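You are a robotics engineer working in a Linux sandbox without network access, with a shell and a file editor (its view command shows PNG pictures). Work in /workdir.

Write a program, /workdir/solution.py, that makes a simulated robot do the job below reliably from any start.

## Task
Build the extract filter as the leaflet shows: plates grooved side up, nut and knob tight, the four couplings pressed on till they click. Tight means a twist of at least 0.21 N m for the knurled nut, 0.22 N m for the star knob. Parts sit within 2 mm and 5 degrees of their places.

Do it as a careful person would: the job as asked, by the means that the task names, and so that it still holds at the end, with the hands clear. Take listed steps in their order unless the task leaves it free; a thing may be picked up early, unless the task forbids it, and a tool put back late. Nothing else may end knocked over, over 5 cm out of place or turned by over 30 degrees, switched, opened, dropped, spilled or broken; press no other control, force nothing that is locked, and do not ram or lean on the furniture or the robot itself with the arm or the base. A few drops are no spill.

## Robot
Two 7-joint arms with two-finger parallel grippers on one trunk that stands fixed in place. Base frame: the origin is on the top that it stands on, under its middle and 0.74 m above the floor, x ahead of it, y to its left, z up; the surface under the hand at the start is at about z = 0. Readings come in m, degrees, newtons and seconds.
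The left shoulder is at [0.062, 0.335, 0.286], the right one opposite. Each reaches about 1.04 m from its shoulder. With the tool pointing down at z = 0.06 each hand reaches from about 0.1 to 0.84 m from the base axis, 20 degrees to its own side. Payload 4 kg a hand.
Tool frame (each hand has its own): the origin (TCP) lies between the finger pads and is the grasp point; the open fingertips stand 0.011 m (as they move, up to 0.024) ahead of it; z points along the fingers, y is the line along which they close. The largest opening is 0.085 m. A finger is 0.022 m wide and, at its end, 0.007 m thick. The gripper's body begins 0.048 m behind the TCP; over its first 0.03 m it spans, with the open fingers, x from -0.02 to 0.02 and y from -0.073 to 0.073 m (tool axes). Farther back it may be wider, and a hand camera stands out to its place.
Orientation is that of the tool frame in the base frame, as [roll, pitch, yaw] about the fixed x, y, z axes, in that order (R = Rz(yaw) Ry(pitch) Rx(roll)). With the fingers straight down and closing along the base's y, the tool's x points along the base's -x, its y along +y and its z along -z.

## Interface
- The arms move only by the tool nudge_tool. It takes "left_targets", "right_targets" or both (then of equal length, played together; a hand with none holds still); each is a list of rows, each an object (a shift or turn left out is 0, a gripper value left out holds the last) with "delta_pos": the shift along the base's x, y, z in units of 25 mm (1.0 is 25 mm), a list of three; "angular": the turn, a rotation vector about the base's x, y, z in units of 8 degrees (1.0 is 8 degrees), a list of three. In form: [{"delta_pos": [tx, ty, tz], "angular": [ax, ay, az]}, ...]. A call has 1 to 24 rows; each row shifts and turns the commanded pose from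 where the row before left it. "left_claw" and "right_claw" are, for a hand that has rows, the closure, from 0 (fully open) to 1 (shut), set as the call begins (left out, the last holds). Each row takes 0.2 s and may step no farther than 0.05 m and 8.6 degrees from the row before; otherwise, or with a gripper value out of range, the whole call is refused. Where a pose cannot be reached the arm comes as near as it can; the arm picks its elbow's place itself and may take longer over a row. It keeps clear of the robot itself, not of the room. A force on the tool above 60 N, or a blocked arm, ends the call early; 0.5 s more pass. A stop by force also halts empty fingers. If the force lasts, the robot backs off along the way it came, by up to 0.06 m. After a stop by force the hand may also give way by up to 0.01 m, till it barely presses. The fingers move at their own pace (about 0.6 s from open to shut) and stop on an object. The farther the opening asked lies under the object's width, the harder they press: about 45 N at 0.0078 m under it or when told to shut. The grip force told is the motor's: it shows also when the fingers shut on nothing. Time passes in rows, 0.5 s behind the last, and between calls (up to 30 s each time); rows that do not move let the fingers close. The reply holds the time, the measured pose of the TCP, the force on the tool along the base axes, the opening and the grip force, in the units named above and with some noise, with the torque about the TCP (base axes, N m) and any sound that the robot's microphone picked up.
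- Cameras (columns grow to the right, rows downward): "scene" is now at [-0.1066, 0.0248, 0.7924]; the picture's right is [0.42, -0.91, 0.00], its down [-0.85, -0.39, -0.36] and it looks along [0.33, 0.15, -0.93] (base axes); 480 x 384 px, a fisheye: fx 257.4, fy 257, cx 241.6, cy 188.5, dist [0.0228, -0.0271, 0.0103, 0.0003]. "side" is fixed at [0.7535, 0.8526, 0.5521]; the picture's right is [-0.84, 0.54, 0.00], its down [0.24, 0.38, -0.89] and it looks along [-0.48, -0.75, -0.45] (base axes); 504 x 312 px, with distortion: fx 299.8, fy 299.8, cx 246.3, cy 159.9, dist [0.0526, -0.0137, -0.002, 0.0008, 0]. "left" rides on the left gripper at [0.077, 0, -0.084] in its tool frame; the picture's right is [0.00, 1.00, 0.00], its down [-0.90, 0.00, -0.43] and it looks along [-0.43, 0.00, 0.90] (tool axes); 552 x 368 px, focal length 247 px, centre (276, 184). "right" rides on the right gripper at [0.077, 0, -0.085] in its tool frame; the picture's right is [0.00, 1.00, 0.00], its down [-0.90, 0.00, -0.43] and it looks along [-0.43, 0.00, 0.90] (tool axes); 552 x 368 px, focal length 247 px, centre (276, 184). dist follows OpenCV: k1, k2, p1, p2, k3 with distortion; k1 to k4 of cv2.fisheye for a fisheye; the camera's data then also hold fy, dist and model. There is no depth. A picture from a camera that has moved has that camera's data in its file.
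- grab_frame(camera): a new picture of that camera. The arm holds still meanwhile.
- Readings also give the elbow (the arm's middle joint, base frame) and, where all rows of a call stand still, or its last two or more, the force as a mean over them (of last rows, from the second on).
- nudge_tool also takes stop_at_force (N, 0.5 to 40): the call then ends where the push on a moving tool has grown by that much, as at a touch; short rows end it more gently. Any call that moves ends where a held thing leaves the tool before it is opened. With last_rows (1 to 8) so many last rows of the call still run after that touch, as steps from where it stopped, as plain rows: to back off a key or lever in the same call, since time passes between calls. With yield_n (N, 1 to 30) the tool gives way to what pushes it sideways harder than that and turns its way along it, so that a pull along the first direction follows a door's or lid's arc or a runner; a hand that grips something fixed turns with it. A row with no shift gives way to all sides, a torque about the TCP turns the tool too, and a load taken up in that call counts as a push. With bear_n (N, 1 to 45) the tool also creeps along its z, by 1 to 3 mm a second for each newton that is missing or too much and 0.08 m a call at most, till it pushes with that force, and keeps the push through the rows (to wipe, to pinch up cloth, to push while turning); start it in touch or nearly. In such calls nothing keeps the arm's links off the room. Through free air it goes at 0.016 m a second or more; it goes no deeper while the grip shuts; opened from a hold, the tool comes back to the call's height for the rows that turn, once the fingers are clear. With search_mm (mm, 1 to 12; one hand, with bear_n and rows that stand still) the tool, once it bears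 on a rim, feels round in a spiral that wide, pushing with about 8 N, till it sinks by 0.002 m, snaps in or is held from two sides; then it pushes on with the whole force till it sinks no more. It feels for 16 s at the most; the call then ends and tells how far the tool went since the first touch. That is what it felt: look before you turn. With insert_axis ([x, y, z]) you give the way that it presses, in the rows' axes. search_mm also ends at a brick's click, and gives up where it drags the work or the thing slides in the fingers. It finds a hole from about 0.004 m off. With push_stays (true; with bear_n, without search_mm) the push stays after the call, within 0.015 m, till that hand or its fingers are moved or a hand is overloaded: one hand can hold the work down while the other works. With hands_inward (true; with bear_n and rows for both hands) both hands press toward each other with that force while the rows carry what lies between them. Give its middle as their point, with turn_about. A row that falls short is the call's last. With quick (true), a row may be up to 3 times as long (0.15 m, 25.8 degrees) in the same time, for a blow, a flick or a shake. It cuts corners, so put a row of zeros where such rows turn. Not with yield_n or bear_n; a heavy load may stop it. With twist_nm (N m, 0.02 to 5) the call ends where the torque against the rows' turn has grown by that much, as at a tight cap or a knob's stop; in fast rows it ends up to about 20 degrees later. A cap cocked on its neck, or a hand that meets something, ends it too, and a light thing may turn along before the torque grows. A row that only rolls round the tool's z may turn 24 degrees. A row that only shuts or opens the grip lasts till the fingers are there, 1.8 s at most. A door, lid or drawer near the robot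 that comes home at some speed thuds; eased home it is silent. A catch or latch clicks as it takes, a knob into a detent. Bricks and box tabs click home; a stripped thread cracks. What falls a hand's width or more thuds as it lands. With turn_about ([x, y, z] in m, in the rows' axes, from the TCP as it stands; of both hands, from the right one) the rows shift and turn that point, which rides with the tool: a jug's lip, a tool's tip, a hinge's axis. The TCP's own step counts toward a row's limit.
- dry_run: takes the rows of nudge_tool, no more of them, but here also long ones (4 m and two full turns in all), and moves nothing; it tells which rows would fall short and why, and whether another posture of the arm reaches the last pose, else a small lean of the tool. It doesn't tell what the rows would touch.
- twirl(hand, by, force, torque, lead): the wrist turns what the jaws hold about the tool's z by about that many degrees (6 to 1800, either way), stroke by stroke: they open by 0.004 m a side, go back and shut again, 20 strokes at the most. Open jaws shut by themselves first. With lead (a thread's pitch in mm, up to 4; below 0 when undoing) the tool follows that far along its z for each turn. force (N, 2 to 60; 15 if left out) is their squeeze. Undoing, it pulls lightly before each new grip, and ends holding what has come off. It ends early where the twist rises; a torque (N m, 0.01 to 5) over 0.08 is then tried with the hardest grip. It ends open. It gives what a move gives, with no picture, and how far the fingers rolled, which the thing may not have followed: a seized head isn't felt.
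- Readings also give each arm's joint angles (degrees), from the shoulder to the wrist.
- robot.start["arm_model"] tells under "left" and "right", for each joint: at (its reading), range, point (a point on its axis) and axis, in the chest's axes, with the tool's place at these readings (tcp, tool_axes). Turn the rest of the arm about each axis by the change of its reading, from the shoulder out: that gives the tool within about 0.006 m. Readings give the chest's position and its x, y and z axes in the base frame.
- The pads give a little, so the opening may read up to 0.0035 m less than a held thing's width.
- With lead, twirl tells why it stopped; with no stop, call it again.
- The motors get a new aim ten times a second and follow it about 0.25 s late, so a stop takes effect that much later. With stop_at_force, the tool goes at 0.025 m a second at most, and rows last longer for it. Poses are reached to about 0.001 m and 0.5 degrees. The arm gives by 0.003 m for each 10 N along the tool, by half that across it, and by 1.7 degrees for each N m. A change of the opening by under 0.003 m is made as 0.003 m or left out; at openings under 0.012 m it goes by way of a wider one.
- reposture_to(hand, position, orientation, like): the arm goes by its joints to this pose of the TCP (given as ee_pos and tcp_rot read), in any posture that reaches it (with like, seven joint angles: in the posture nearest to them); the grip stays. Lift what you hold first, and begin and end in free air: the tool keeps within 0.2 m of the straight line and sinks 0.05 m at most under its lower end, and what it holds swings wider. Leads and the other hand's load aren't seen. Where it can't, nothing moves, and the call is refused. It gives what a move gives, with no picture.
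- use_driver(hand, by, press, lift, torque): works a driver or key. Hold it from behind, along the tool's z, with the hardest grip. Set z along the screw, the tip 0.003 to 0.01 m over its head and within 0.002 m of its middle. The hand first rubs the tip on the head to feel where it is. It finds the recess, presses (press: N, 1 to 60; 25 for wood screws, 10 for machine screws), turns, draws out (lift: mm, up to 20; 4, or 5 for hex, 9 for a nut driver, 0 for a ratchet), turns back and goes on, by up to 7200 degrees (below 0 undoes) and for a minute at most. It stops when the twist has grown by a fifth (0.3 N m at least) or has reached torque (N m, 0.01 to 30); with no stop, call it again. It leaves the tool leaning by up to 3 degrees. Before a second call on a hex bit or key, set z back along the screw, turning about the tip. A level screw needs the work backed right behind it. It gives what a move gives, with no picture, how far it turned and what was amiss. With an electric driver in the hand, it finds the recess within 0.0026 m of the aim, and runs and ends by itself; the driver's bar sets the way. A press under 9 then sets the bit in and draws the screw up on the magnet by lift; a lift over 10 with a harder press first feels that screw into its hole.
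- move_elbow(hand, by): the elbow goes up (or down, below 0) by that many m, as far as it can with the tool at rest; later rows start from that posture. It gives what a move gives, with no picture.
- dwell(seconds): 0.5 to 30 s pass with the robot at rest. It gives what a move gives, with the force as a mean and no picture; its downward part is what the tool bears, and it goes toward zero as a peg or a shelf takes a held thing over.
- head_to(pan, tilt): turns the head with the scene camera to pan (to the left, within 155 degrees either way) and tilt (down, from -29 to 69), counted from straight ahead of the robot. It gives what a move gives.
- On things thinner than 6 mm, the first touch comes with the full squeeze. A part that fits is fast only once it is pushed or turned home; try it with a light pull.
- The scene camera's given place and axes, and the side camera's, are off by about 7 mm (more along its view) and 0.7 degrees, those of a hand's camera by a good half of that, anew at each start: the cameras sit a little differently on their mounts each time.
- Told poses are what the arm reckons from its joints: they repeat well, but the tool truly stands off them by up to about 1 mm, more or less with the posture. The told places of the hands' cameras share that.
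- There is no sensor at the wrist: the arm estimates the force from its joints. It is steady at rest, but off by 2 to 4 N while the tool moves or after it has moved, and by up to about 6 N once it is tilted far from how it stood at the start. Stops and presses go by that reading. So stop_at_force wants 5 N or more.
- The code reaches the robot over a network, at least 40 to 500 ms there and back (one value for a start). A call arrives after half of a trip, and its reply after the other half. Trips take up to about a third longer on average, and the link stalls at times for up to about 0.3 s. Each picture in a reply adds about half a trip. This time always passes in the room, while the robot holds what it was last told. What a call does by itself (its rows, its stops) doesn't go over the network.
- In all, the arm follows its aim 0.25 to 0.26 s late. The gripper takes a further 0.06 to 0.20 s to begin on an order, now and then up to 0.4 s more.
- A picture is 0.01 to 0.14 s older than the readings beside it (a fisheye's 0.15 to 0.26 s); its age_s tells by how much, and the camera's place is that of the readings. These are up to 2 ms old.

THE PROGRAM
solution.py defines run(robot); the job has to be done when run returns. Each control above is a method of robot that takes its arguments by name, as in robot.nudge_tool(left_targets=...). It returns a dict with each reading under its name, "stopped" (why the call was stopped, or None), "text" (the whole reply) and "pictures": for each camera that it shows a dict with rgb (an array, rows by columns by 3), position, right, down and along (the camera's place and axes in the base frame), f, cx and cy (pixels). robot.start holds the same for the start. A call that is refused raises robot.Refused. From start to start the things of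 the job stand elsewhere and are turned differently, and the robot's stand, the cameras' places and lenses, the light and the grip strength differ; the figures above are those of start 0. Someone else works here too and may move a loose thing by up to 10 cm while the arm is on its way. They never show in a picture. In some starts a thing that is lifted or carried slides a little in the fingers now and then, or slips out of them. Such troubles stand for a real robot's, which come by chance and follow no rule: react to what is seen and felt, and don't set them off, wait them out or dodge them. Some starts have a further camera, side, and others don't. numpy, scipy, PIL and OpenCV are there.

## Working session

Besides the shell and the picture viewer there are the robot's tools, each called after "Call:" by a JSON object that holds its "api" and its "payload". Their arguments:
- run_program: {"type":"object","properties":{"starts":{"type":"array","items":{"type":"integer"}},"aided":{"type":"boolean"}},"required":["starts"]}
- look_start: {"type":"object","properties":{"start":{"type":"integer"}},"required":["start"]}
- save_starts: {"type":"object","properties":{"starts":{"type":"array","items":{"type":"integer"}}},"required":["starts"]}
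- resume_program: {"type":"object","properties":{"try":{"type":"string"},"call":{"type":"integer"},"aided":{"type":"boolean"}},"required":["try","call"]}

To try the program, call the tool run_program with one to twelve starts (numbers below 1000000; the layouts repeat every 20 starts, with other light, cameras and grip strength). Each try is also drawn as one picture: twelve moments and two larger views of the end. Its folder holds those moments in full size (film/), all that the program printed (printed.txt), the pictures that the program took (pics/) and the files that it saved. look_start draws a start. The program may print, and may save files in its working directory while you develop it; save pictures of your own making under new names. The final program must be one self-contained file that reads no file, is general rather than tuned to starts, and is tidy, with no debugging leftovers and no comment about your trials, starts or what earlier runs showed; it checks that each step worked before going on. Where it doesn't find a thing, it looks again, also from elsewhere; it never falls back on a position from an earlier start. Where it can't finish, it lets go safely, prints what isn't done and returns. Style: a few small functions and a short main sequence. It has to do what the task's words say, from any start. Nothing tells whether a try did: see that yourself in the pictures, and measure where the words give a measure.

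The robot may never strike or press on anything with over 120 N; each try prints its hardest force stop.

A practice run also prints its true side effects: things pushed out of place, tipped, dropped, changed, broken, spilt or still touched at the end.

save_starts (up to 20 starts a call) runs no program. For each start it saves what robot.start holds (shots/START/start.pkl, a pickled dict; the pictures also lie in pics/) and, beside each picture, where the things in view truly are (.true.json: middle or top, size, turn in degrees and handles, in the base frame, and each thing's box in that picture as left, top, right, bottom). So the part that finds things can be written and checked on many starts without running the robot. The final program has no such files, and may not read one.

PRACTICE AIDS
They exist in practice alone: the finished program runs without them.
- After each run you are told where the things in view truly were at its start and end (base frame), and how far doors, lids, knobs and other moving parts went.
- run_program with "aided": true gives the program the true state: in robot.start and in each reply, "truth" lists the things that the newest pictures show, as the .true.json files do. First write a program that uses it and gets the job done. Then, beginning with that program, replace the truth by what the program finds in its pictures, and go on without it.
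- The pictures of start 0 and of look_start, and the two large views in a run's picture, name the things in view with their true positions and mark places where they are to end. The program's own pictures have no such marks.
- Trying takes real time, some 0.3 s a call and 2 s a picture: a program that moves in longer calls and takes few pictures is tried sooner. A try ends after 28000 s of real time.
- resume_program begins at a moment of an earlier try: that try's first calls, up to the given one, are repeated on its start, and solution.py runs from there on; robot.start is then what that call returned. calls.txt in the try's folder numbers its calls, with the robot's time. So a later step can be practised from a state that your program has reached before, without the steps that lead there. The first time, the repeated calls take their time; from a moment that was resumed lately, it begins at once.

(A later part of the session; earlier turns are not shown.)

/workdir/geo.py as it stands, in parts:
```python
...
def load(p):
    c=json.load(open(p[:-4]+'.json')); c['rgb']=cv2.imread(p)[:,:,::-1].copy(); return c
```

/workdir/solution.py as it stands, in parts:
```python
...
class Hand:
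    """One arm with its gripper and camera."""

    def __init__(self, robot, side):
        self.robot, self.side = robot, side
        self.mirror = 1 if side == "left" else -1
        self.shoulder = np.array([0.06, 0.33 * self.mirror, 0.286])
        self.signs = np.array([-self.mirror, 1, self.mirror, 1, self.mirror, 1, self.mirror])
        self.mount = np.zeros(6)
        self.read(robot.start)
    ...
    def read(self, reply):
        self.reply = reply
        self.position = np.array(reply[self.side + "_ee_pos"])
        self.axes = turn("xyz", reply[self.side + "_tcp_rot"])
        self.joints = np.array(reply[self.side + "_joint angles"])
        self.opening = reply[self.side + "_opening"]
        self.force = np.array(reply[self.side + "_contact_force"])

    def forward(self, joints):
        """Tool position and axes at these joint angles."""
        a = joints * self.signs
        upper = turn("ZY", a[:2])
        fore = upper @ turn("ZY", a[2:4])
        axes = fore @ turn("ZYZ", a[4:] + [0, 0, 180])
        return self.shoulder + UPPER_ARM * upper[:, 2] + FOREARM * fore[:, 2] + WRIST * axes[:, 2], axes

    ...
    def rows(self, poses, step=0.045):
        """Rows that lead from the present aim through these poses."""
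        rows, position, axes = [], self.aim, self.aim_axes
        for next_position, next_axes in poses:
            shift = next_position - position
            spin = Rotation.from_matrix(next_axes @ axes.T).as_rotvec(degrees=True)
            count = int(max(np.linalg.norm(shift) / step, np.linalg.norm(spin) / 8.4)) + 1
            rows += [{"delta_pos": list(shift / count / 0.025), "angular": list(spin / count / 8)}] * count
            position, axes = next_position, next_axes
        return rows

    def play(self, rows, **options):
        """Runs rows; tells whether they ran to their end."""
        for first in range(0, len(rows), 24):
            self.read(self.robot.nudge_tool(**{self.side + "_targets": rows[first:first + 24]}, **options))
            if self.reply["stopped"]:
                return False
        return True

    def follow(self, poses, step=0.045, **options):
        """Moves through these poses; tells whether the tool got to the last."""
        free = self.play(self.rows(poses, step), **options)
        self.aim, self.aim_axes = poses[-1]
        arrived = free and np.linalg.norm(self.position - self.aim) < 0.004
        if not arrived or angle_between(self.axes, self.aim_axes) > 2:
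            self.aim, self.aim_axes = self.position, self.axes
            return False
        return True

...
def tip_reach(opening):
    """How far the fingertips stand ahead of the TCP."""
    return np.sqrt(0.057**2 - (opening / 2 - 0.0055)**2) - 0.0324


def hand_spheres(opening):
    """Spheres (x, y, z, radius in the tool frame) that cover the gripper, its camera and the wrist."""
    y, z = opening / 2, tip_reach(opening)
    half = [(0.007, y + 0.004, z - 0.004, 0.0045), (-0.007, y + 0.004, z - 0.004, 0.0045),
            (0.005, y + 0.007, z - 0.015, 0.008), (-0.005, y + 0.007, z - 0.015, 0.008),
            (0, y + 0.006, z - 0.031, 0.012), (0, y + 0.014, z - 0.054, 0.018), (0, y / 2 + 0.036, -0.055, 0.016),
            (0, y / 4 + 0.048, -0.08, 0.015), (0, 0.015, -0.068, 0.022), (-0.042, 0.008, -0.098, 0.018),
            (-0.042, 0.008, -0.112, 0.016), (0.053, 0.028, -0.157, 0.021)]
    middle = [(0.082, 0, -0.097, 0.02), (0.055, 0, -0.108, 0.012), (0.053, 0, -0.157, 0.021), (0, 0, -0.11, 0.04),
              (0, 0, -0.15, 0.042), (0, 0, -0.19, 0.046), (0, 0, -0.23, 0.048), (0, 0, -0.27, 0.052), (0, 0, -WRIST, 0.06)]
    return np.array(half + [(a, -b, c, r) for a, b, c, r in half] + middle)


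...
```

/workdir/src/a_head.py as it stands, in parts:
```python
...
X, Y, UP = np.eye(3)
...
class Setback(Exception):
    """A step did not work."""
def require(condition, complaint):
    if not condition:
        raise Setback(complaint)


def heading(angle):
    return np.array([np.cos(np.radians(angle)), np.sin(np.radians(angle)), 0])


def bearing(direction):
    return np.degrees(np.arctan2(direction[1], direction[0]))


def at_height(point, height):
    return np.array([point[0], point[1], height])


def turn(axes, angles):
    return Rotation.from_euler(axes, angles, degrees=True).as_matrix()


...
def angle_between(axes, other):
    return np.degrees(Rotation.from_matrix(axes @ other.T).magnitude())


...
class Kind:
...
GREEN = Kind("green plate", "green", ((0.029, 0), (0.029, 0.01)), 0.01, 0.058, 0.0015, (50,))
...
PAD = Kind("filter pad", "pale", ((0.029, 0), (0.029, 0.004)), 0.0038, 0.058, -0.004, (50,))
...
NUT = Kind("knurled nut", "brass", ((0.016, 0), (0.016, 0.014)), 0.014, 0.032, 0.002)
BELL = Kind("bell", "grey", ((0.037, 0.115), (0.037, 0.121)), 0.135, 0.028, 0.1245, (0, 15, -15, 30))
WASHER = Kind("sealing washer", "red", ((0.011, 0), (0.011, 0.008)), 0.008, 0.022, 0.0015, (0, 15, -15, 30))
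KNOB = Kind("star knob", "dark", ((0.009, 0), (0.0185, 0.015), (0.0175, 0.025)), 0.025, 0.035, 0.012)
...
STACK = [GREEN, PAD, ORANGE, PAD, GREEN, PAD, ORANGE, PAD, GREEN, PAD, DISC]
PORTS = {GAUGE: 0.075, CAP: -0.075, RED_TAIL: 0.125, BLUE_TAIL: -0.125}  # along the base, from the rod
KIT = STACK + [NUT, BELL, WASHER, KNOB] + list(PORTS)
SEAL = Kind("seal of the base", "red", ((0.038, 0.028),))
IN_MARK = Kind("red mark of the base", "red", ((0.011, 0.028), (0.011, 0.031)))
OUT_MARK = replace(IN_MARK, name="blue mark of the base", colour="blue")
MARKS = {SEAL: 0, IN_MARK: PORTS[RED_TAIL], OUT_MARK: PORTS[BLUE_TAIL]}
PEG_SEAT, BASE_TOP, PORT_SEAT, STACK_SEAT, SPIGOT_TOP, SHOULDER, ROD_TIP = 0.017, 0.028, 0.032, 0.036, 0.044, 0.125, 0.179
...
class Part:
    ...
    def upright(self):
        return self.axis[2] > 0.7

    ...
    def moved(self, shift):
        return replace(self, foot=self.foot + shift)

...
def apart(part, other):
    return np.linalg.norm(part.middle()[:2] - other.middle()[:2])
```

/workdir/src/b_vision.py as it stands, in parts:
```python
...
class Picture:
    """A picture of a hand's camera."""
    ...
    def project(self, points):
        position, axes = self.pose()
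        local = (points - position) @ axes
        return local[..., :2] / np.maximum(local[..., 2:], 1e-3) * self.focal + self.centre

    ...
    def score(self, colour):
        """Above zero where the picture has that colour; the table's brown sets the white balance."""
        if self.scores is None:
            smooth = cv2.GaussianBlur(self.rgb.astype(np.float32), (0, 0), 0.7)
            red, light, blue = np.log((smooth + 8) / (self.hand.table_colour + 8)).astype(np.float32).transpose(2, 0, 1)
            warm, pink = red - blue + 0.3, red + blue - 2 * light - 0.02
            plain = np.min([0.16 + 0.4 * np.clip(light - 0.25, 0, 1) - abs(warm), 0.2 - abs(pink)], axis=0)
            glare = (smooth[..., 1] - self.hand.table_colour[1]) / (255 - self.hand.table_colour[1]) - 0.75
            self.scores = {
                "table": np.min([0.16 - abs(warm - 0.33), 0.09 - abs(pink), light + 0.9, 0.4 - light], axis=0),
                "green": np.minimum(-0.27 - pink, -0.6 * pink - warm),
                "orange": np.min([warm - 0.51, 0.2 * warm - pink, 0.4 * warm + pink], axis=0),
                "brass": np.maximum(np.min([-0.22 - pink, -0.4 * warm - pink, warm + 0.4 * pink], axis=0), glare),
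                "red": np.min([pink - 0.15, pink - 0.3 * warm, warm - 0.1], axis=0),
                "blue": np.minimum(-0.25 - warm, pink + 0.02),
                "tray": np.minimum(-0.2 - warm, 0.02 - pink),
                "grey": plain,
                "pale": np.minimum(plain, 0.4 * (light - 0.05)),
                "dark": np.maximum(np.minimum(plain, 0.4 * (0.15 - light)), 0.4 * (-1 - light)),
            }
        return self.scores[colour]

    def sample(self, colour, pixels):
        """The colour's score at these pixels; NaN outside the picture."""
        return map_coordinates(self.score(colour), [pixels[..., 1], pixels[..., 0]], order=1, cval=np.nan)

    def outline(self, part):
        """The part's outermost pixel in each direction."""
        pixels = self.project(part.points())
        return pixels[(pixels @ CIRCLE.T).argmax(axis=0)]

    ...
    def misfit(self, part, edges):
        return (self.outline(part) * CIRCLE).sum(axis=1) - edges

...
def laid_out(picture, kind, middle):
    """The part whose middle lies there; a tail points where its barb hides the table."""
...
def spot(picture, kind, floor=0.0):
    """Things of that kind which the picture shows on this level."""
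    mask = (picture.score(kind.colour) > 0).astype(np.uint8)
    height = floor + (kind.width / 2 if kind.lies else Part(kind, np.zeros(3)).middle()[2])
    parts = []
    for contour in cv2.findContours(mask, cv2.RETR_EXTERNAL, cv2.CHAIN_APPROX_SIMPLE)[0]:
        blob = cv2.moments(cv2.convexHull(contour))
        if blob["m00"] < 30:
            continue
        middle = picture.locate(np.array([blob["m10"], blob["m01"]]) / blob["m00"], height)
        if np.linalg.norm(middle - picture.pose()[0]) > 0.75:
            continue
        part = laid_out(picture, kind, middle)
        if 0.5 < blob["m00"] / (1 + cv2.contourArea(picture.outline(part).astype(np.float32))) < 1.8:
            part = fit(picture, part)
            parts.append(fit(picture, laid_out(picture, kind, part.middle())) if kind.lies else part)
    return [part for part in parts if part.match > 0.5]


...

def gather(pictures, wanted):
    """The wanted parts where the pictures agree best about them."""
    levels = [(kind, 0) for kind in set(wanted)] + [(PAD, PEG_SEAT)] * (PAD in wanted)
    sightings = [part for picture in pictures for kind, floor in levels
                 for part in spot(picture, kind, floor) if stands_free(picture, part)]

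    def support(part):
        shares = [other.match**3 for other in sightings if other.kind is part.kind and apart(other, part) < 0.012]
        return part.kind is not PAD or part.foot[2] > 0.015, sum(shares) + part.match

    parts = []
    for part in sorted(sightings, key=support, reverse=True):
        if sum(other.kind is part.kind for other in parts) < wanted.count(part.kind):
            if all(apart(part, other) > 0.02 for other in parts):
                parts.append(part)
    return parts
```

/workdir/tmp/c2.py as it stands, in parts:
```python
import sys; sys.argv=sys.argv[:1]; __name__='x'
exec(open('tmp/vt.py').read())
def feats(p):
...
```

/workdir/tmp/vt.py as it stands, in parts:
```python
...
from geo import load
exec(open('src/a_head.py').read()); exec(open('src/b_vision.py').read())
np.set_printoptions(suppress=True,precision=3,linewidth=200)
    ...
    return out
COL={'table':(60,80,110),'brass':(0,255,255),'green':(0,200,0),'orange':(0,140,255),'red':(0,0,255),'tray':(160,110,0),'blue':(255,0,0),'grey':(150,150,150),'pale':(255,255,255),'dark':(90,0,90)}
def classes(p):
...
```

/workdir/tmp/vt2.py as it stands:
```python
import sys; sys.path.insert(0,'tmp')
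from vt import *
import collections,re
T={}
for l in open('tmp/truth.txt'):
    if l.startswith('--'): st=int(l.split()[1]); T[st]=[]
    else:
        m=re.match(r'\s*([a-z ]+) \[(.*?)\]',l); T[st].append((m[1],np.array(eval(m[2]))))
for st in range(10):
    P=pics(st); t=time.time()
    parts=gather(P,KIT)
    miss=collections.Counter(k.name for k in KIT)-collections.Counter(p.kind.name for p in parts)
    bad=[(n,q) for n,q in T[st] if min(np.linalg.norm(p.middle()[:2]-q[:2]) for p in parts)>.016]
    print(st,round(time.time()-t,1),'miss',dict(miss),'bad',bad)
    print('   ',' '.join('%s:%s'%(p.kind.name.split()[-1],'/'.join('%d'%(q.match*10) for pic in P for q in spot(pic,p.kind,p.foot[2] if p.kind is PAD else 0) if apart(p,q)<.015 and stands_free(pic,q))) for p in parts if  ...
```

View /workdir/tmp/a.png

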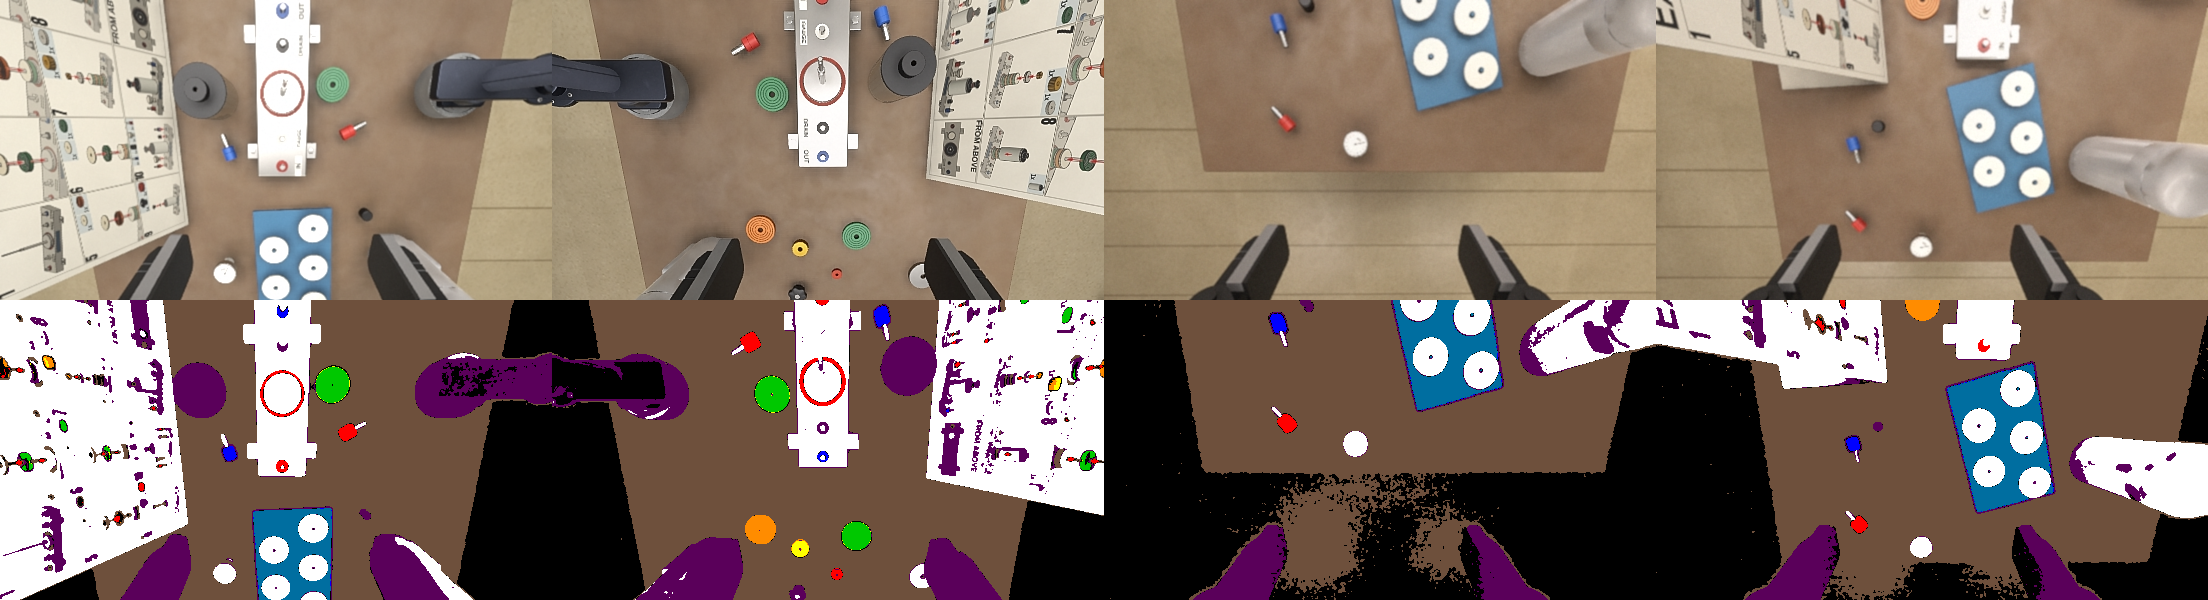

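```bash
cd /workdir; python3 - <<'E'
s=open('src/a_head.py').read()
s=s.replace('BELL = Kind("bell", "grey"','BELL = Kind("bell", "dark"')
open('src/a_head.py','w').write(s)
s=open('src/b_vision.py').read()
s=s.replace('''            plain = np.min([0.16 + 0.4 * np.clip(light - 0.25, 0, 1) - abs(warm), 0.2 - abs(pink)], axis=0)
''','''            tint = np.interp(light, [-0.7, -0.2, 0.25, 1.25], [0.24, 0.16, 0.16, 0.56])
            plain = np.minimum(tint - abs(warm), 0.2 - abs(pink))
''')
s=s.replace('''                "grey": plain,
''','')
s=s.replace('blob["m00"] < 30','blob["m00"] < 25').replace('if 0.5 < blob','if 0.4 < blob')
open('src/b_vision.py','w').write(s)
s=open('tmp/vt.py').read().replace("'grey':(150,150,150),","")
open('tmp/vt.py','w').write(s)
E
cat > src/c_motion.py <<'E'
# ---------------------------------------------------------------- moving

UPPER_ARM, FOREARM, WRIST = 0.4208, 0.3144, 0.3095
JOINT_LIMITS = np.array([175, 126, 175, 145, 175, 117, 175])
WIDEST, TOUCH = 0.085, 7
STILL = {"delta_pos": [0, 0, 0]}


def tip_reach(opening):
    """How far the fingertips stand ahead of the TCP."""
    return np.sqrt(0.057**2 - (opening / 2 - 0.0055)**2) - 0.0324


def hand_spheres(opening):
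    """Spheres (x, y, z, radius in the tool frame) that cover the gripper, its camera and the wrist."""
    y, z = opening / 2, tip_reach(opening)
    half = [(0.007, y + 0.004, z - 0.004, 0.0045), (-0.007, y + 0.004, z - 0.004, 0.0045),
            (0.005, y + 0.007, z - 0.015, 0.008), (-0.005, y + 0.007, z - 0.015, 0.008),
            (0, y + 0.006, z - 0.031, 0.012), (0, y + 0.014, z - 0.054, 0.018), (0, y / 2 + 0.036, -0.055, 0.016),
            (0, y / 4 + 0.048, -0.08, 0.015), (0, 0.015, -0.068, 0.022), (-0.042, 0.008, -0.098, 0.018),
            (-0.042, 0.008, -0.112, 0.016), (0.053, 0.028, -0.157, 0.021)]
    middle = [(0.082, 0, -0.097, 0.02), (0.055, 0, -0.108, 0.012), (0.053, 0, -0.157, 0.021), (0, 0, -0.11, 0.04),
              (0, 0, -0.15, 0.042), (0, 0, -0.19, 0.046), (0, 0, -0.23, 0.048), (0, 0, -0.27, 0.052)]
    return np.array(half + [(a, -b, c, radius) for a, b, c, radius in half] + middle)


def box(middle, top, radius=0, half=(0, 0), along=X):
    """An upright obstacle: a rectangle of these half sides, grown by the radius."""
    return [middle[0], middle[1], along[0], along[1], *half, radius, top]


def distances(boxes, spheres):
    """Gaps between each sphere (x, y, z, radius) and each box."""
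    x, y, cos, sin, length, width, radius, top = np.array(boxes).T
    dx, dy, above = spheres[:, :1] - x, spheres[:, 1:2] - y, spheres[:, 2:3] - top

    def outside(a, b):
        return np.hypot(np.maximum(a, 0), np.maximum(b, 0)) + np.minimum(np.maximum(a, b), 0)

    beside = outside(abs(dx * cos + dy * sin) - length, abs(dy * cos - dx * sin) - width) - radius
    return outside(beside, above) - spheres[:, 3:]


class Hand:
    """One arm with its gripper and camera."""

    def __init__(self, robot, side):
        self.robot, self.side = robot, side
        self.mirror = 1 if side == "left" else -1
        self.shoulder = np.array([0.06, 0.33 * self.mirror, 0.286])
        self.signs = np.array([-self.mirror, 1, self.mirror, 1, self.mirror, 1, self.mirror])
        self.mount = np.zeros(6)    # the camera's shift and turn from its told place
        self.table_colour = None    # as this camera shows it
        self.rod = None             # as this arm reckons it
        self.rod_axes = np.eye(3)   # the attitude in which it measured that
        self.load = None            # the held part, in the tool frame
        self.taken_with = None      # the attitude in which it was taken up
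        self.sounds = ""
        self.read(robot.start)

    def read(self, reply):
        self.reply = reply
        self.position = np.array(reply[self.side + "_ee_pos"])
        self.axes = turn("xyz", reply[self.side + "_tcp_rot"])
        self.joints = np.array(reply[self.side + "_joint angles"])
        self.opening = reply[self.side + "_opening"]
        self.sounds += str(reply.get("heard", ""))

    def look(self):
        return Picture(self.robot.grab_frame(camera=self.side)["pictures"][self.side], self)

    def held(self):
        return self.load.turned(self.axes).moved(self.position)

    def hold(self, part):
        self.load = part.moved(-self.position).turned(self.axes.T)

    def forward(self, joints):
        """Tool position and axes at these joint angles."""
        angles = joints * self.signs
        upper = turn("ZY", angles[:2])
        fore = upper @ turn("ZY", angles[2:4])
        axes = fore @ turn("ZYZ", angles[4:] + [0, 0, 180])
        return self.shoulder + UPPER_ARM * upper[:, 2] + FOREARM * fore[:, 2] + WRIST * axes[:, 2], axes

    def posture(self, position, axes):
        """Joint angles with the elbow straight up, the degrees that they have to spare, and the forearm's direction."""
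        x, y, z = position - WRIST * axes[:, 2] - self.shoulder
        bend = (x * x + y * y + z * z - UPPER_ARM**2 - FOREARM**2) / (2 * UPPER_ARM * FOREARM)
        elbow = np.arccos(np.clip(bend, -1, 1))
        lean = np.arctan2(np.hypot(x, y), z) - np.arctan2(FOREARM * np.sin(elbow), UPPER_ARM + FOREARM * bend)
        swing, lean, elbow = np.degrees([np.arctan2(y, x), lean, elbow])
        fore = turn("ZY", [swing, lean + elbow])
        w = fore.T @ axes
        wrist = np.degrees([np.arctan2(w[1, 2], w[0, 2]), np.arccos(np.clip(w[2, 2], -1, 1)), np.arctan2(-w[2, 1], w[2, 0])])
        joints = np.array([swing, lean, 0, elbow, *wrist]) * self.signs
        spare = (JOINT_LIMITS - abs(joints)) * [0.5, 1, 1, 2, 0.3, 1, 0.5]
        return joints, min(*spare, elbow - 20, wrist[1] - 12), fore[:, 2]

    def ease(self, position, axes, opening, boxes):
        """Above zero if the hand can come down to this pose: the lesser of spare degrees and half millimetres of room."""
        _, spare, fore = self.posture(position, axes)
        spare = min(spare, self.posture(position + 0.12 * UP, axes)[1])
        spheres = hand_spheres(opening)
        spheres[:, :3] = position + spheres[:, :3] @ axes.T
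        arm = [[*position - WRIST * axes[:, 2] - back * fore, 0.055] for back in np.linspace(0, FOREARM, 6)]
        room = 2000 * min(distances(boxes, np.vstack([spheres, arm])).min(), 0.04)
        return min(spare, room) + 0.03 * max(spare, room)

    def play(self, rows, **options):
        """Runs rows; tells whether they ran to their end."""
        for first in range(0, len(rows), 24):
            self.read(self.robot.nudge_tool(**{self.side + "_targets": rows[first:first + 24]}, **options))
            if self.reply["stopped"]:
                return False
        return True

    def rows(self, poses, step=0.045):
        """Rows that lead from the present pose through these."""
        rows = []
        for (position, axes), (next_position, next_axes) in zip([(self.position, self.axes)] + poses, poses):
            shift = next_position - position
            spin = Rotation.from_matrix(next_axes @ axes.T).as_rotvec(degrees=True)
            count = int(max(np.linalg.norm(shift) / step, np.linalg.norm(spin) / 8.4)) + 1
            rows += [{"delta_pos": list(shift / count / 0.025), "angular": list(spin / count / 8)}] * count
        return rows

    def follow(self, poses, step=0.045, **options):
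        """Moves through these poses; tells whether the tool got to the last."""
        position, axes = poses[-1]
        return (self.play(self.rows(poses, step), **options)
                and np.linalg.norm(self.position - position) < 0.005 and angle_between(self.axes, axes) < 3)

    def move(self, position, axes=None, **options):
        return self.follow([(position, self.axes if axes is None else axes)], **options)

    def rise(self, height):
        return self.move(self.position + height * UP)

    def carry(self, foot, step=0.045):
        """Brings the held part's foot there; tells whether it touched nothing on the way."""
        return self.move(self.position + foot - self.held().foot, step=step, stop_at_force=TOUCH)

    def feel(self, force):
        """Presses the held part down, feeling round for the way on."""
        self.play([STILL] * 2, bear_n=force, search_mm=3, insert_axis=[0, 0, -1])

    def open(self, width):
        self.play([STILL], **{self.side + "_claw": float(np.clip(1 - width / WIDEST, 0, 1))})

    def clear_height(self, arc, attitudes, boxes):
        """The least height at which the hand and its load pass over the boxes along this arc."""
        spheres = hand_spheres(self.opening)
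        if self.load:
            heights = np.linspace(0, self.load.kind.height, 4)
            spheres = np.vstack([spheres] + [[*self.load.foot + h * self.load.axis, self.load.radius()] for h in heights])
        swept = np.vstack([np.c_[at_height(position, 0) + spheres[:, :3] @ axes.T, spheres[:, 3]]
                           for position, axes in zip(arc, attitudes)])
        low_boxes = [obstacle for obstacle in boxes if obstacle[-1] < 0.3] + [box((0, 0), 0, radius=2)]
        heights = np.arange(max(arc[0, 2], arc[-1, 2]), 0.45, 0.015)
        return next((h for h in heights if distances(low_boxes, swept + [0, 0, h, 0]).min() > 0.025), 0.45)

    def travel(self, position, axes, boxes):
        """Rises, swings over the boxes to this pose and takes the planned posture there."""
        goal = self.posture(position, axes)[0]
        shares = np.linspace(0, 1, int(abs(goal - self.joints).max() / 6) + 3)[:, None]
        arc, attitudes = map(np.array, zip(*map(self.forward, self.joints + shares * (goal - self.joints))))
        arc += (1 - shares) * (self.position - arc[0]) + shares * (position - arc[-1])
        arc[:, 2] = self.clear_height(arc, attitudes, boxes)
        attitudes[-1] = axes
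        if arc[0, 2] > self.position[2] + 0.003:
            self.move(arc[0])
        arrived = self.follow(list(zip(arc[1:], attitudes[1:])))
        if not arrived or abs(self.posture(arc[-1], axes)[0] - self.joints).max() > 40:
            self.reposture(at_height(position, max(0.38, position[2])), axes)
        require(self.move(position, axes) or self.move(position, axes), f"the {self.side} hand did not reach its place")

    def reposture(self, position, axes):
        self.move(at_height(self.position, position[2]))
        try:
            self.read(self.robot.reposture_to(hand=self.side, position=list(position), like=list(self.posture(position, axes)[0]),
                                              orientation=list(Rotation.from_matrix(axes).as_euler("xyz", degrees=True))))
        except self.robot.Refused:
            require(self.move(position, axes), f"the {self.side} arm found no way to its place")


E
cat > src/d_place.py <<'E'
# ---------------------------------------------------------------- the workplace

STATIONS = [((0.36, 0.52), (0.38, 0.32), (0.3, 0.12)), ((0.22, 0.5), (0.5, 0.45), (0.46, 0.2), (0.24, 0.2), (0.3, -0.02))]
GRID = np.stack(np.meshgrid(np.arange(-0.2, 0.8, 0.005), np.arange(-0.8, 0.8, 0.005), 0, indexing="ij"), axis=-1)[:, :, 0]


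def part_box(part):
    if part.upright():
        return box(part.foot, part.foot[2] + part.kind.height, part.radius())
    half = part.kind.height / 2
    return box(part.foot + half * part.axis, 2 * part.radius(), half=(half, part.radius()), along=part.axis)


def plan_view(pictures, colour):
    """The cells of the grid on the table's plane that any picture shows in that colour."""
    return np.any([np.nan_to_num(picture.sample(colour, picture.project(GRID))) > 0 for picture in pictures], axis=0)


def furniture(pictures, rod):
    """Boxes for whatever stands right of the table, for the leaflet behind the base and for the tray."""
    bare, xs, ys = plan_view(pictures, "table"), GRID[:, 0, 0], GRID[0, :, 1]
    edge = ys[np.argmax(bare[(xs > 0.15) & (xs < rod[0] + 0.38)].mean(axis=0) > 0.85)]
    foot = xs[np.argmax((xs > rod[0] + 0.1) & (bare[:, abs(ys - rod[1]) < 0.15].mean(axis=1) < 0.35))]
    span = ys[(bare[(xs > foot) & (xs < foot + 0.12)].mean(axis=0) < 0.35) & (abs(ys - rod[1]) < 0.3)]
    require(len(span) > 20, "the leaflet is not to be seen")
    boxes = [box((0.3, edge - 0.5), 0.17, half=(1, 0.5)), box((0.3, edge - 0.55), 0.27, half=(1, 0.5))]
    boxes += [box((foot + depth + 0.15, span.mean()), min(0.25, 1.3 * depth + 0.03), half=(0.15, np.ptp(span) / 2 + 0.005))
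              for depth in np.arange(0, 0.19, 0.02)]
    blue = cv2.morphologyEx(plan_view(pictures, "tray").astype(np.uint8), cv2.MORPH_OPEN, np.ones((3, 3)))
    for contour in cv2.findContours(blue, cv2.RETR_EXTERNAL, cv2.CHAIN_APPROX_SIMPLE)[0]:
        if cv2.contourArea(contour) > 400:
            middle, sides, angle = cv2.minAreaRect(GRID[contour[:, 0, 1], contour[:, 0, 0], :2].astype(np.float32))
            boxes.append(box(middle, 0.006, half=np.array(sides) / 2, along=heading(angle)))
    return boxes


def find_base(pictures):
    """Where the rod stands, and the way along the base to its red mark."""
    seals = [part for picture in pictures for part in spot(picture, SEAL)]
    marks = [part for picture in pictures for part in spot(picture, IN_MARK) + spot(picture, OUT_MARK)]
    for seal in sorted(seals, key=lambda part: -part.match):
        ways = [(mark.foot - seal.foot) / MARKS[mark.kind] for mark in marks if abs(apart(mark, seal) - 0.125) < 0.008]
        if len(ways) > 1:
            return seal.foot, heading(bearing(np.median(ways, axis=0)))
    raise Setback("the base is not to be seen")


def calibrate(hand, pictures, rod, along):
    """Sets the camera's mount so that all these pictures agree about the base; gives the base's direction."""
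    def mark(kind, change):
        return Part(kind, rod + [*change[:2], 0] + MARKS[kind] * heading(bearing(along) + np.degrees(change[2])))

    fits = [(picture, fit(picture, mark(kind, np.zeros(3)), 0.01)) for picture in pictures for kind in MARKS]
    views = [(picture, part.kind, picture.edges(part, 3)) for picture, part in fits if part.match > 0.6]
    require(len(views) > 5, f"the {hand.side} camera saw too little of the base")
    spread = np.array([0.0025] * 3 + [0.005] * 3 + [0.01, 0.01, 0.03])

    def misfits(unknowns):
        hand.mount, change = np.split(unknowns[:9] * spread, [6])
        swell = dict(zip(MARKS, unknowns[9:]))
        return np.concatenate([0.7 * unknowns] + [np.nan_to_num(picture.misfit(mark(kind, change), edges) + swell[kind])
                                                  for picture, kind, edges in views])

    best = least_squares(misfits, np.zeros(12), loss="soft_l1", f_scale=0.7, xtol=1e-4, ftol=1e-4).x[:9] * spread
    hand.mount = best[:6]
    return heading(bearing(along) + np.degrees(best[8]))


class Table:
    """The two hands and what they know of the things on the table."""

    def __init__(self, robot):
        self.hands = [Hand(robot, "left"), Hand(robot, "right")]
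        self.rod = self.along = None
        self.fixed, self.loose, self.to_do = [], [], list(KIT)
        self.surveys = 0

    def boxes(self, hand, *parts):
        """What is in this hand's way, but for these parts and what they stand on."""
        arms = [box(other.shoulder, 0.36 if other is hand else 0.8, 0.05 if other is hand else 0.07) for other in self.hands]
        boxes = np.array(self.fixed + [part_box(part) for part in self.loose] + arms + [box((0, 0), 1, 0.06)])
        for part in parts:
            boxes = boxes[distances(boxes, np.array([[*part.middle()[:2], -1, 0]]))[0] > 0]
        return boxes

    def park(self, hand):
        position = np.array([0.34, 0.56 * hand.mirror, 0.4])
        if np.linalg.norm(hand.position - position) > 0.02:
            hand.travel(position, facing(90 * hand.mirror, 12), self.boxes(hand))

    def go(self, hand, position, axes):
        for other in self.hands:
            if other is not hand:
                self.park(other)
        hand.travel(position, axes, self.boxes(hand))

    def look_from(self, hand, position, axes):
        self.go(hand, position, axes)
        return hand.look()

    def sweep(self):
        """Pictures of the whole table, from other places than the last time."""
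        self.surveys += 1
        pictures = []
        for hand in self.hands:
            own = [self.look_from(hand, np.array([x, y * hand.mirror, 0.38]), facing(90 * hand.mirror, 12))
                   for x, y in STATIONS[(self.surveys - 1) % 2]]
            if hand.table_colour is None:
                hand.table_colour = table_colour(own)
            pictures += own
        return pictures

    def survey(self):
        self.loose = gather(self.sweep(), self.to_do)

    def get_bearings(self):
        """Finds the base, the furniture and the parts, and calibrates both cameras on the base."""
        pictures = self.sweep()
        self.rod, self.along = find_base(pictures)
        self.loose = gather(pictures, self.to_do)
        self.fixed = furniture(pictures, self.rod) + [box(self.rod, ROD_TIP, 0.005),
                                                      box(self.rod, BASE_TOP, half=(0.142, 0.043), along=self.along),
                                                      box(self.rod, 0.012, half=(0.105, 0.06), along=self.along)]
        self.along = heading(bearing(sum(self.sight_rod(hand, pictures) for hand in self.hands[::-1])))
        self.loose = gather(pictures, self.to_do)
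        self.fixed += [box(part.foot, 0.026, 0.005) for part in self.loose if part.kind is PAD]

    def sight_rod(self, hand, pictures):
        """Calibrates the camera and measures the rod in the attitude in which this hand will stack."""
        plate = Part(GREEN, at_height(self.rod, STACK_SEAT))
        hand.rod_axes = placing(self, hand, plate, 50)[1]
        position, yaw = grip_position(plate, hand.rod_axes), bearing(hand.rod_axes[:, 0])
        views = [(at_height(self.rod, 0.23), facing(yaw + side, 0)) for side in (90, -90)]
        views = [view for view in views if hand.ease(*view, WIDEST, self.boxes(hand)) > 0]
        views += [(at_height(position, height), hand.rod_axes) for height in (0.34, 0.22)]
        close = [self.look_from(hand, *view) for view in views]
        require(hand.move(at_height(position, SHOULDER + 0.02), hand.rod_axes, stop_at_force=TOUCH), "the rod is in the way")
        close.append(hand.look())
        hand.rise(0.08)
        along = calibrate(hand, [picture for picture in pictures if picture.hand is hand] + close, self.rod, self.along)
        seal = fit(close[-1], Part(SEAL, self.rod), 0.01)
        require(seal.match > 0.5, "the seal is not to be seen")
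        hand.rod = seal.foot
        return along


E
cat >> src/b_vision.py <<'E'
def table_colour(pictures):
    """The median colour of the ground in front of the robot."""
    ground = np.array([[x, y, 0] for x in np.arange(0, 0.45, 0.01) for y in np.arange(-0.4, 0.5, 0.01)])
    colours = []
    for picture in pictures:
        columns, rows = picture.project(ground).astype(int).T
        seen = (columns >= 0) & (columns < picture.rgb.shape[1]) & (rows >= 0) & (rows < picture.centre[1])
        colours.append(picture.rgb[rows[seen], columns[seen]])
    return np.median(np.vstack(colours), axis=0)


E
cat > src/e_steps.py <<'E'
# ---------------------------------------------------------------- taking parts up and setting them down

TILTS = (0, 15, -15, 30, -30, -35, 40, -40, 50, 55, 60)
EASY, GAPE = 10, 0.018


def lean_of(part, axes):
    """The hand's tilt once the part, taken in this attitude, stands upright."""
    x, _, z = part.axis @ axes
    return round(np.degrees(np.arctan2(x, -z)))


def grip_position(part, axes):
    """The TCP that puts the lowest corner of the fingertips at the part's grip."""
    corner = part.foot + part.kind.tips * part.axis
    corner[2] = max(corner[2], 0.0012) if part.upright() else 0.002
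    return corner - axes @ [-0.011 * np.clip(axes[2, 0] / 0.25, -1, 1), 0, tip_reach(part.kind.width)]


def placing(table, hand, seated, lean):
    """Ease and attitude of the best way to hold a part in its seat at that lean."""
    boxes = table.boxes(hand, seated)
    ways = [(hand.ease(grip_position(seated, axes), axes, seated.kind.width + 0.012, boxes), axes)
            for axes in (facing(yaw, lean) for yaw in range(-180, 180, 10))]
    return max(ways, key=lambda way: way[0] + 15 * (way[0] > 5) * np.allclose(way[1], hand.rod_axes))


def taking(table, parts, ease_after):
    """Ease, hand, part and attitude of the best way to take one of these parts, given the ease of each hand's leans."""
    ways = []
    for hand, part in itertools.product(table.hands, parts):
        boxes = table.boxes(hand, part)
        yaws = range(-180, 180, 10) if part.upright() else bearing(part.axis) + np.array([0, 180])
        for axes in itertools.starmap(facing, itertools.product(yaws, TILTS)):
            after = ease_after(hand, lean_of(part, axes))
            if after > 0:
                ease = hand.ease(grip_position(part, axes), axes, part.kind.width + GAPE, boxes)
                ways.append((min(ease, after) + 0.1 * ease + 8 * hand.mirror * part.foot[1], hand, part, axes))
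    return max(ways, key=lambda way: way[0], default=(-np.inf,) * 4)


def take(table, hand, part, axes):
    """Looks at the part from above, takes it and lifts it."""
    kind = part.kind
    table.go(hand, grip_position(part, axes) + 0.07 * UP, axes)
    hand.open(kind.width + GAPE)
    picture = hand.look()
    seen = fit(picture, part, 0.008)
    require(seen.match > 0.4, f"the {kind.name} is not where it was")
    if not seen.upright():
        seen = fit(picture, laid_out(picture, kind, seen.middle()))
        axes = turn("Z", bearing(seen.axis) - bearing(part.axis)) @ axes
    position = grip_position(seen, axes)
    hand.move(position + 0.03 * UP, axes, stop_at_force=TOUCH) and hand.move(position, axes, stop_at_force=TOUCH)
    require(np.linalg.norm(hand.position - position) < 0.003, f"the hand did not get down to the {kind.name}")
    still = fit(hand.look(), seen, 0.006, level=False)
    require(still.match > 0.3 and apart(still, seen) < 0.004, f"the {kind.name} has moved")
    hand.open(kind.width - 0.01)
    table.loose.remove(part)
    hand.hold(seen)
    hand.load.foot[1] = hand.load.axis[1] = 0
    hand.taken_with = axes
    check_grip(hand)
    hand.rise(0.04)


def check_grip(hand):
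    kind = hand.load.kind
    if not -0.006 < hand.opening - kind.width < 0.006:
        hand.load = None
        raise Setback(f"the {kind.name} is not in the fingers")


def let_go(hand):
    """Opens the fingers and lifts them clear; gives the part where it was left."""
    part, hand.load = hand.held(), None
    hand.open(part.kind.width + 0.012)
    hand.rise(0.06)
    return part


def set_down(table, hand, ease_after=None):
    """Puts the held part on a free spot, if asked on the one where it is then taken best."""
    spots = np.array([[x, y, 0, 0] for x in np.arange(0.2, 0.46, 0.04) for y in np.arange(-0.4, 0.41, 0.04)])
    room = distances(table.boxes(hand), spots).min(axis=1) + 0.1 * hand.mirror * spots[:, 1]
    ways = []
    for place, yaw in itertools.product(spots[np.argsort(-room)[:30:3], :3], range(0, 360, 30)):
        axes = turn("Z", yaw) @ hand.taken_with
        part = hand.load.turned(axes)
        position = place - at_height(part.middle(), part.foot[2] - (0 if part.upright() else part.radius()))
        part = part.moved(position)
        ease = min(hand.ease(position, axes, part.kind.width + 0.012, table.boxes(hand)),
                   2000 * (distances(table.boxes(hand), np.array([[*place, part.radius()]])).min() - 0.01))
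        if ease > 0 and ease_after and (yaw % 90 == 0 or not part.upright()):
            ways.append((min(ease, taking(table, [part], ease_after)[0]) + 100, position, axes))
        ways.append((ease, position, axes))
    _, position, axes = max(ways, key=lambda way: way[0])
    table.go(hand, position + 0.04 * UP, axes)
    check_grip(hand)
    hand.move(position, stop_at_force=TOUCH)
    part = let_go(hand)
    table.loose.append(part.moved(-UP * (part.foot[2] - (0 if part.upright() else part.radius()))))


def fetch(table, seated):
    """Takes up a part in a grip that suits its seat, moving it first if it lies awkwardly; gives the hand."""
    kind = seated.kind
    eases = {(hand, lean): placing(table, hand, seated, lean)[0] for hand in table.hands for lean in kind.leans}

    def ease_after(hand, lean):
        return eases.get((hand, lean), 0)

    for _ in range(3):
        parts = [part for part in table.loose if part.kind is kind]
        require(parts, f"no {kind.name} is to be seen")
        direct = taking(table, parts, ease_after)
        anyhow = direct if direct[0] > EASY else taking(table, parts, lambda hand, lean: 30)
        require(anyhow[0] > -4, f"the {kind.name} is out of reach")
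        if direct[0] > min(EASY, anyhow[0] - 3):
            take(table, *direct[1:])
            return direct[1]
        take(table, *anyhow[1:])
        set_down(table, anyhow[1], ease_after)
    raise Setback(f"there is no room to take the {kind.name}")


# ---------------------------------------------------------------- fitting them

def line_up(table, hand, seat, height):
    """Brings the held part upright over its seat, going by how the camera shows it in the fingers."""
    kind = hand.load.kind
    axes = placing(table, hand, Part(kind, seat), min(kind.leans, key=lambda lean: abs(lean - lean_of(hand.load, np.eye(3)))))[1]
    table.go(hand, at_height(seat, height + 0.02) - axes @ hand.load.foot, axes)
    check_grip(hand)
    seen = fit(hand.look(), hand.held(), 0.006, level=False)
    if seen.match > 0.35:
        hand.hold(seen)
    hand.move(at_height(seat, height + 0.012) - axes @ hand.load.foot, axes)


def lower(hand, seat, ledges):
    """Lowers the held part over the rod, slowly past each ledge, and feels for the hole where it catches."""
    for ledge in ledges:
        if hand.held().foot[2] > ledge - 0.003:
            if not (hand.carry(at_height(seat, ledge + 0.004)) and hand.carry(at_height(seat, ledge - 0.004), 0.001)):
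                hand.feel(8)
                seat = at_height(hand.held().foot, seat[2])
    if hand.held().foot[2] > seat[2] + 0.002:
        hand.carry(at_height(hand.held().foot, seat[2]))
    check_grip(hand)
    require(hand.held().foot[2] < seat[2] + 0.004, f"the {hand.load.kind.name} did not go down to its place")


def slide_on(table, kind, height, ledges):
    hand = fetch(table, Part(kind, at_height(table.rod, height)))
    seat = at_height(hand.rod, height - min(0, kind.tips - 0.001))
    line_up(table, hand, seat, ROD_TIP)
    lower(hand, seat, ledges)
    return hand


def stack(table, kind):
    height = STACK_SEAT + sum(done.height for done in KIT[:len(KIT) - len(table.to_do)])
    let_go(slide_on(table, kind, height + 0.001, (ROD_TIP, SHOULDER)))


def tighten(hand):
    """Screws the held part down till the twist rises."""
    kind, start, turned = hand.load.kind, hand.position, 0
    hand.load = None
    for _ in range(6):
        hand.read(hand.robot.twirl(hand=hand.side, by=1080, lead=1, torque=0.34))
        turned += hand.reply.get("fingers rolled", 0)
        if "twist" in str(hand.reply["stopped"]):
            break
        hand.move(at_height(hand.position, start[2] - min(0.004, turned / 500000)), stop_at_force=TOUCH)
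    tight = "twist" in str(hand.reply["stopped"])
    hand.rise(0.08)
    require(tight, f"the {kind.name} did not get tight")


def screw_nut(table, kind):
    tighten(slide_on(table, kind, SHOULDER - 0.003, (ROD_TIP, SHOULDER)))


def set_bell(table, kind):
    let_go(slide_on(table, kind, BASE_TOP, (0.115, ROD_TIP - 0.115, STACK_SEAT)))
    table.fixed += [box(table.rod, 0.15, kind.circles[0][0]), box(table.rod, 0.2, 0.02)]


def set_washer(table, kind):
    let_go(slide_on(table, kind, BASE_TOP + BELL.height + 0.001, (ROD_TIP,)))


def screw_knob(table, kind):
    tighten(slide_on(table, kind, ROD_TIP - 0.002, ()))


def press_on(table, kind):
    """Presses a coupling onto its spigot till it clicks."""
    seated = Part(kind, at_height(table.rod + PORTS[kind] * table.along, PORT_SEAT))
    hand = fetch(table, seated)
    seat = at_height(hand.rod + PORTS[kind] * table.along, PORT_SEAT)
    line_up(table, hand, seat, SPIGOT_TOP)
    hand.sounds = ""
    hand.carry(at_height(seat, SPIGOT_TOP + 0.003))
    hand.carry(at_height(seat, PORT_SEAT + 0.004), 0.002)
    for force in (30, 45):
        if "snap" not in hand.sounds:
            hand.feel(force)
    require("snap" in hand.sounds, f"the {kind.name} did not click")
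    let_go(hand)
    table.fixed.append(part_box(seated))


STEPS = {**dict.fromkeys(STACK, stack), NUT: screw_nut, BELL: set_bell, WASHER: set_washer, KNOB: screw_knob,
         **dict.fromkeys(PORTS, press_on)}


def clear_hands(table):
    """Sets down whatever a hand still holds and parks both."""
    for hand in table.hands:
        if hand.position[2] < 0.3:
            hand.move(hand.position + 0.08 * UP, stop_at_force=20)
        if hand.load:
            set_down(table, hand)
        table.park(hand)
        hand.open(WIDEST)


def persist(table, step, *arguments):
    """Does a step; after a setback it looks at the table anew and begins again."""
    for attempt in range(5):
        try:
            if attempt:
                clear_hands(table)
                if table.loose:
                    table.survey()
            return step(table, *arguments)
        except (Setback, table.hands[0].robot.Refused) as setback:
            print("Setback:", setback)
    raise Setback("giving up")


def run(robot):
    table = Table(robot)
    try:
        persist(table, Table.get_bearings)
        for kind in KIT:
            persist(table, STEPS[kind], kind)
            table.to_do.remove(kind)
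    except Setback:
        print("Not fitted:", ", ".join(kind.name for kind in table.to_do))
    persist(table, clear_hands)
E
cat > dev/log.py <<'E'


# ---- development logging
np.set_printoptions(suppress=True, precision=4, linewidth=200)
import time as _time
_LOG = open('log.txt', 'w'); _N = [0]
def _log(*a): print(_N[0], *a, file=_LOG, flush=True)
def _wrap(owner, name, show):
    f = getattr(owner, name) if not isinstance(owner, dict) else owner[name]
    def g(*a, **k):
        r = f(*a, **k); _log(name, *show(r, *a, **k)); return r
    owner.__setitem__(name, g) if isinstance(owner, dict) else setattr(owner, name, g)
def _yt(ax): return 'yaw %d tilt %d' % (bearing(ax[:, 1]) - 90, np.degrees(np.arctan2(ax[2, 0], -ax[2, 2])))
def _st(h):
    r = h.reply; s = h.side
    return [s[0], r['time_s'], h.position, _yt(h.axes), 'F', r[s + '_contact_force'], 'op', h.opening, ('foot %s' % h.held().foot) if h.load else '', str(r['stopped'] or '')[:60], r.get('heard', '')]
_wrap(Hand, 'play', lambda r, h, rows, **k: _st(h) + [len(rows), list(k)])
_wrap(Hand, 'reposture', lambda r, h, *a: _st(h) + [h.joints])
_wrap(Hand, 'travel', lambda r, h, p, ax, b: [h.joints, h.posture(p, ax)[0].round()])
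_G = globals()
_wrap(_G, 'taking', lambda r, t, parts, e: [round(r[0], 1)] + ([r[1].side, r[2].kind.name, r[2].foot, _yt(r[3])] if np.isfinite(r[0]) else []))
_wrap(_G, 'placing', lambda r, t, h, s, l: [h.side, round(r[0], 1), _yt(r[1])])
_wrap(_G, 'calibrate', lambda r, h, *a: [h.side, h.mount[:3] * 1000, np.degrees(h.mount[3:]), bearing(r)])
_wrap(Table, 'sight_rod', lambda r, t, h, p: [h.side, h.rod])
_wrap(_G, 'gather', lambda r, *a: ['\n   %s %s %d %.2f' % (p.kind.name, p.foot, bearing(p.axis), p.match) for p in r])
_wrap(_G, 'furniture', lambda r, *a: [np.array(r)[[0, 2] + list(range(12, len(r)))]])
_fit = fit
def fit(picture, part, *a, **k):
    import sys
    r = _fit(picture, part, *a, **k); who = sys._getframe(1).f_code.co_name
    if who not in ('spot', 'calibrate', '<listcomp>'):
        _log('fit', who, part.kind.name, r.foot, 'shift mm', ((r.foot - part.foot) * 1000).round(1), 'match %.2f' % r.match)
        im = picture.rgb[:, :, ::-1].copy(); cv2.polylines(im, [(picture.outline(r) * 16).astype('i4')], True, (255, 0, 255), 1, cv2.LINE_AA, 4)
        cv2.imwrite('fit_%03d.jpg' % _N[0], im)
    return r
_run = run
def run(robot):
    class Counting:
        def __getattr__(s, n):
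            f = getattr(robot, n)
            if n in ('start', 'Refused'): return f
            def g(**k):
                _N[0] += 1; r = f(**k)
                if n == 'twirl': _log('twirl', r.get('fingers rolled'), r['stopped'], r[k['hand'] + '_ee_pos'], r.get('heard', ''))
                return r
            return g
    _print = print
    def p(*a, **k):
        if 'file' not in k: _print(_N[0], *a); _print(_N[0], '!!!', *a, file=_LOG, flush=True)
        else: _print(*a, **k)
    _G['print'] = p
    _run(Counting())
E
cat > build.sh <<'E'
#!/bin/bash
# build.sh [dev tails...]
cat src/*.py "$@" > solution.py && python3 -c "import ast;ast.parse(open('solution.py').read())" && python3 -m pyflakes solution.py 2>/dev/null; wc -l solution.py
E
chmod +x build.sh; ./build.sh dev/log.py; python3 tmp/vt2.py | grep miss
```

```text
922 solution.py
0 1.4 miss {} bad []
1 1.5 miss {} bad []
2 1.5 miss {} bad []
3 1.6 miss {} bad []
4 1.4 miss {} bad [('inlet tail', array([0.12 , 0.245, 0.011]))]
5 1.2 miss {} bad [('inlet tail', array([0.552, 0.279, 0.011]))]
6 1.3 miss {} bad []
7 1.2 miss {} bad []
8 1.3 miss {} bad []
9 1.3 miss {} bad []
```

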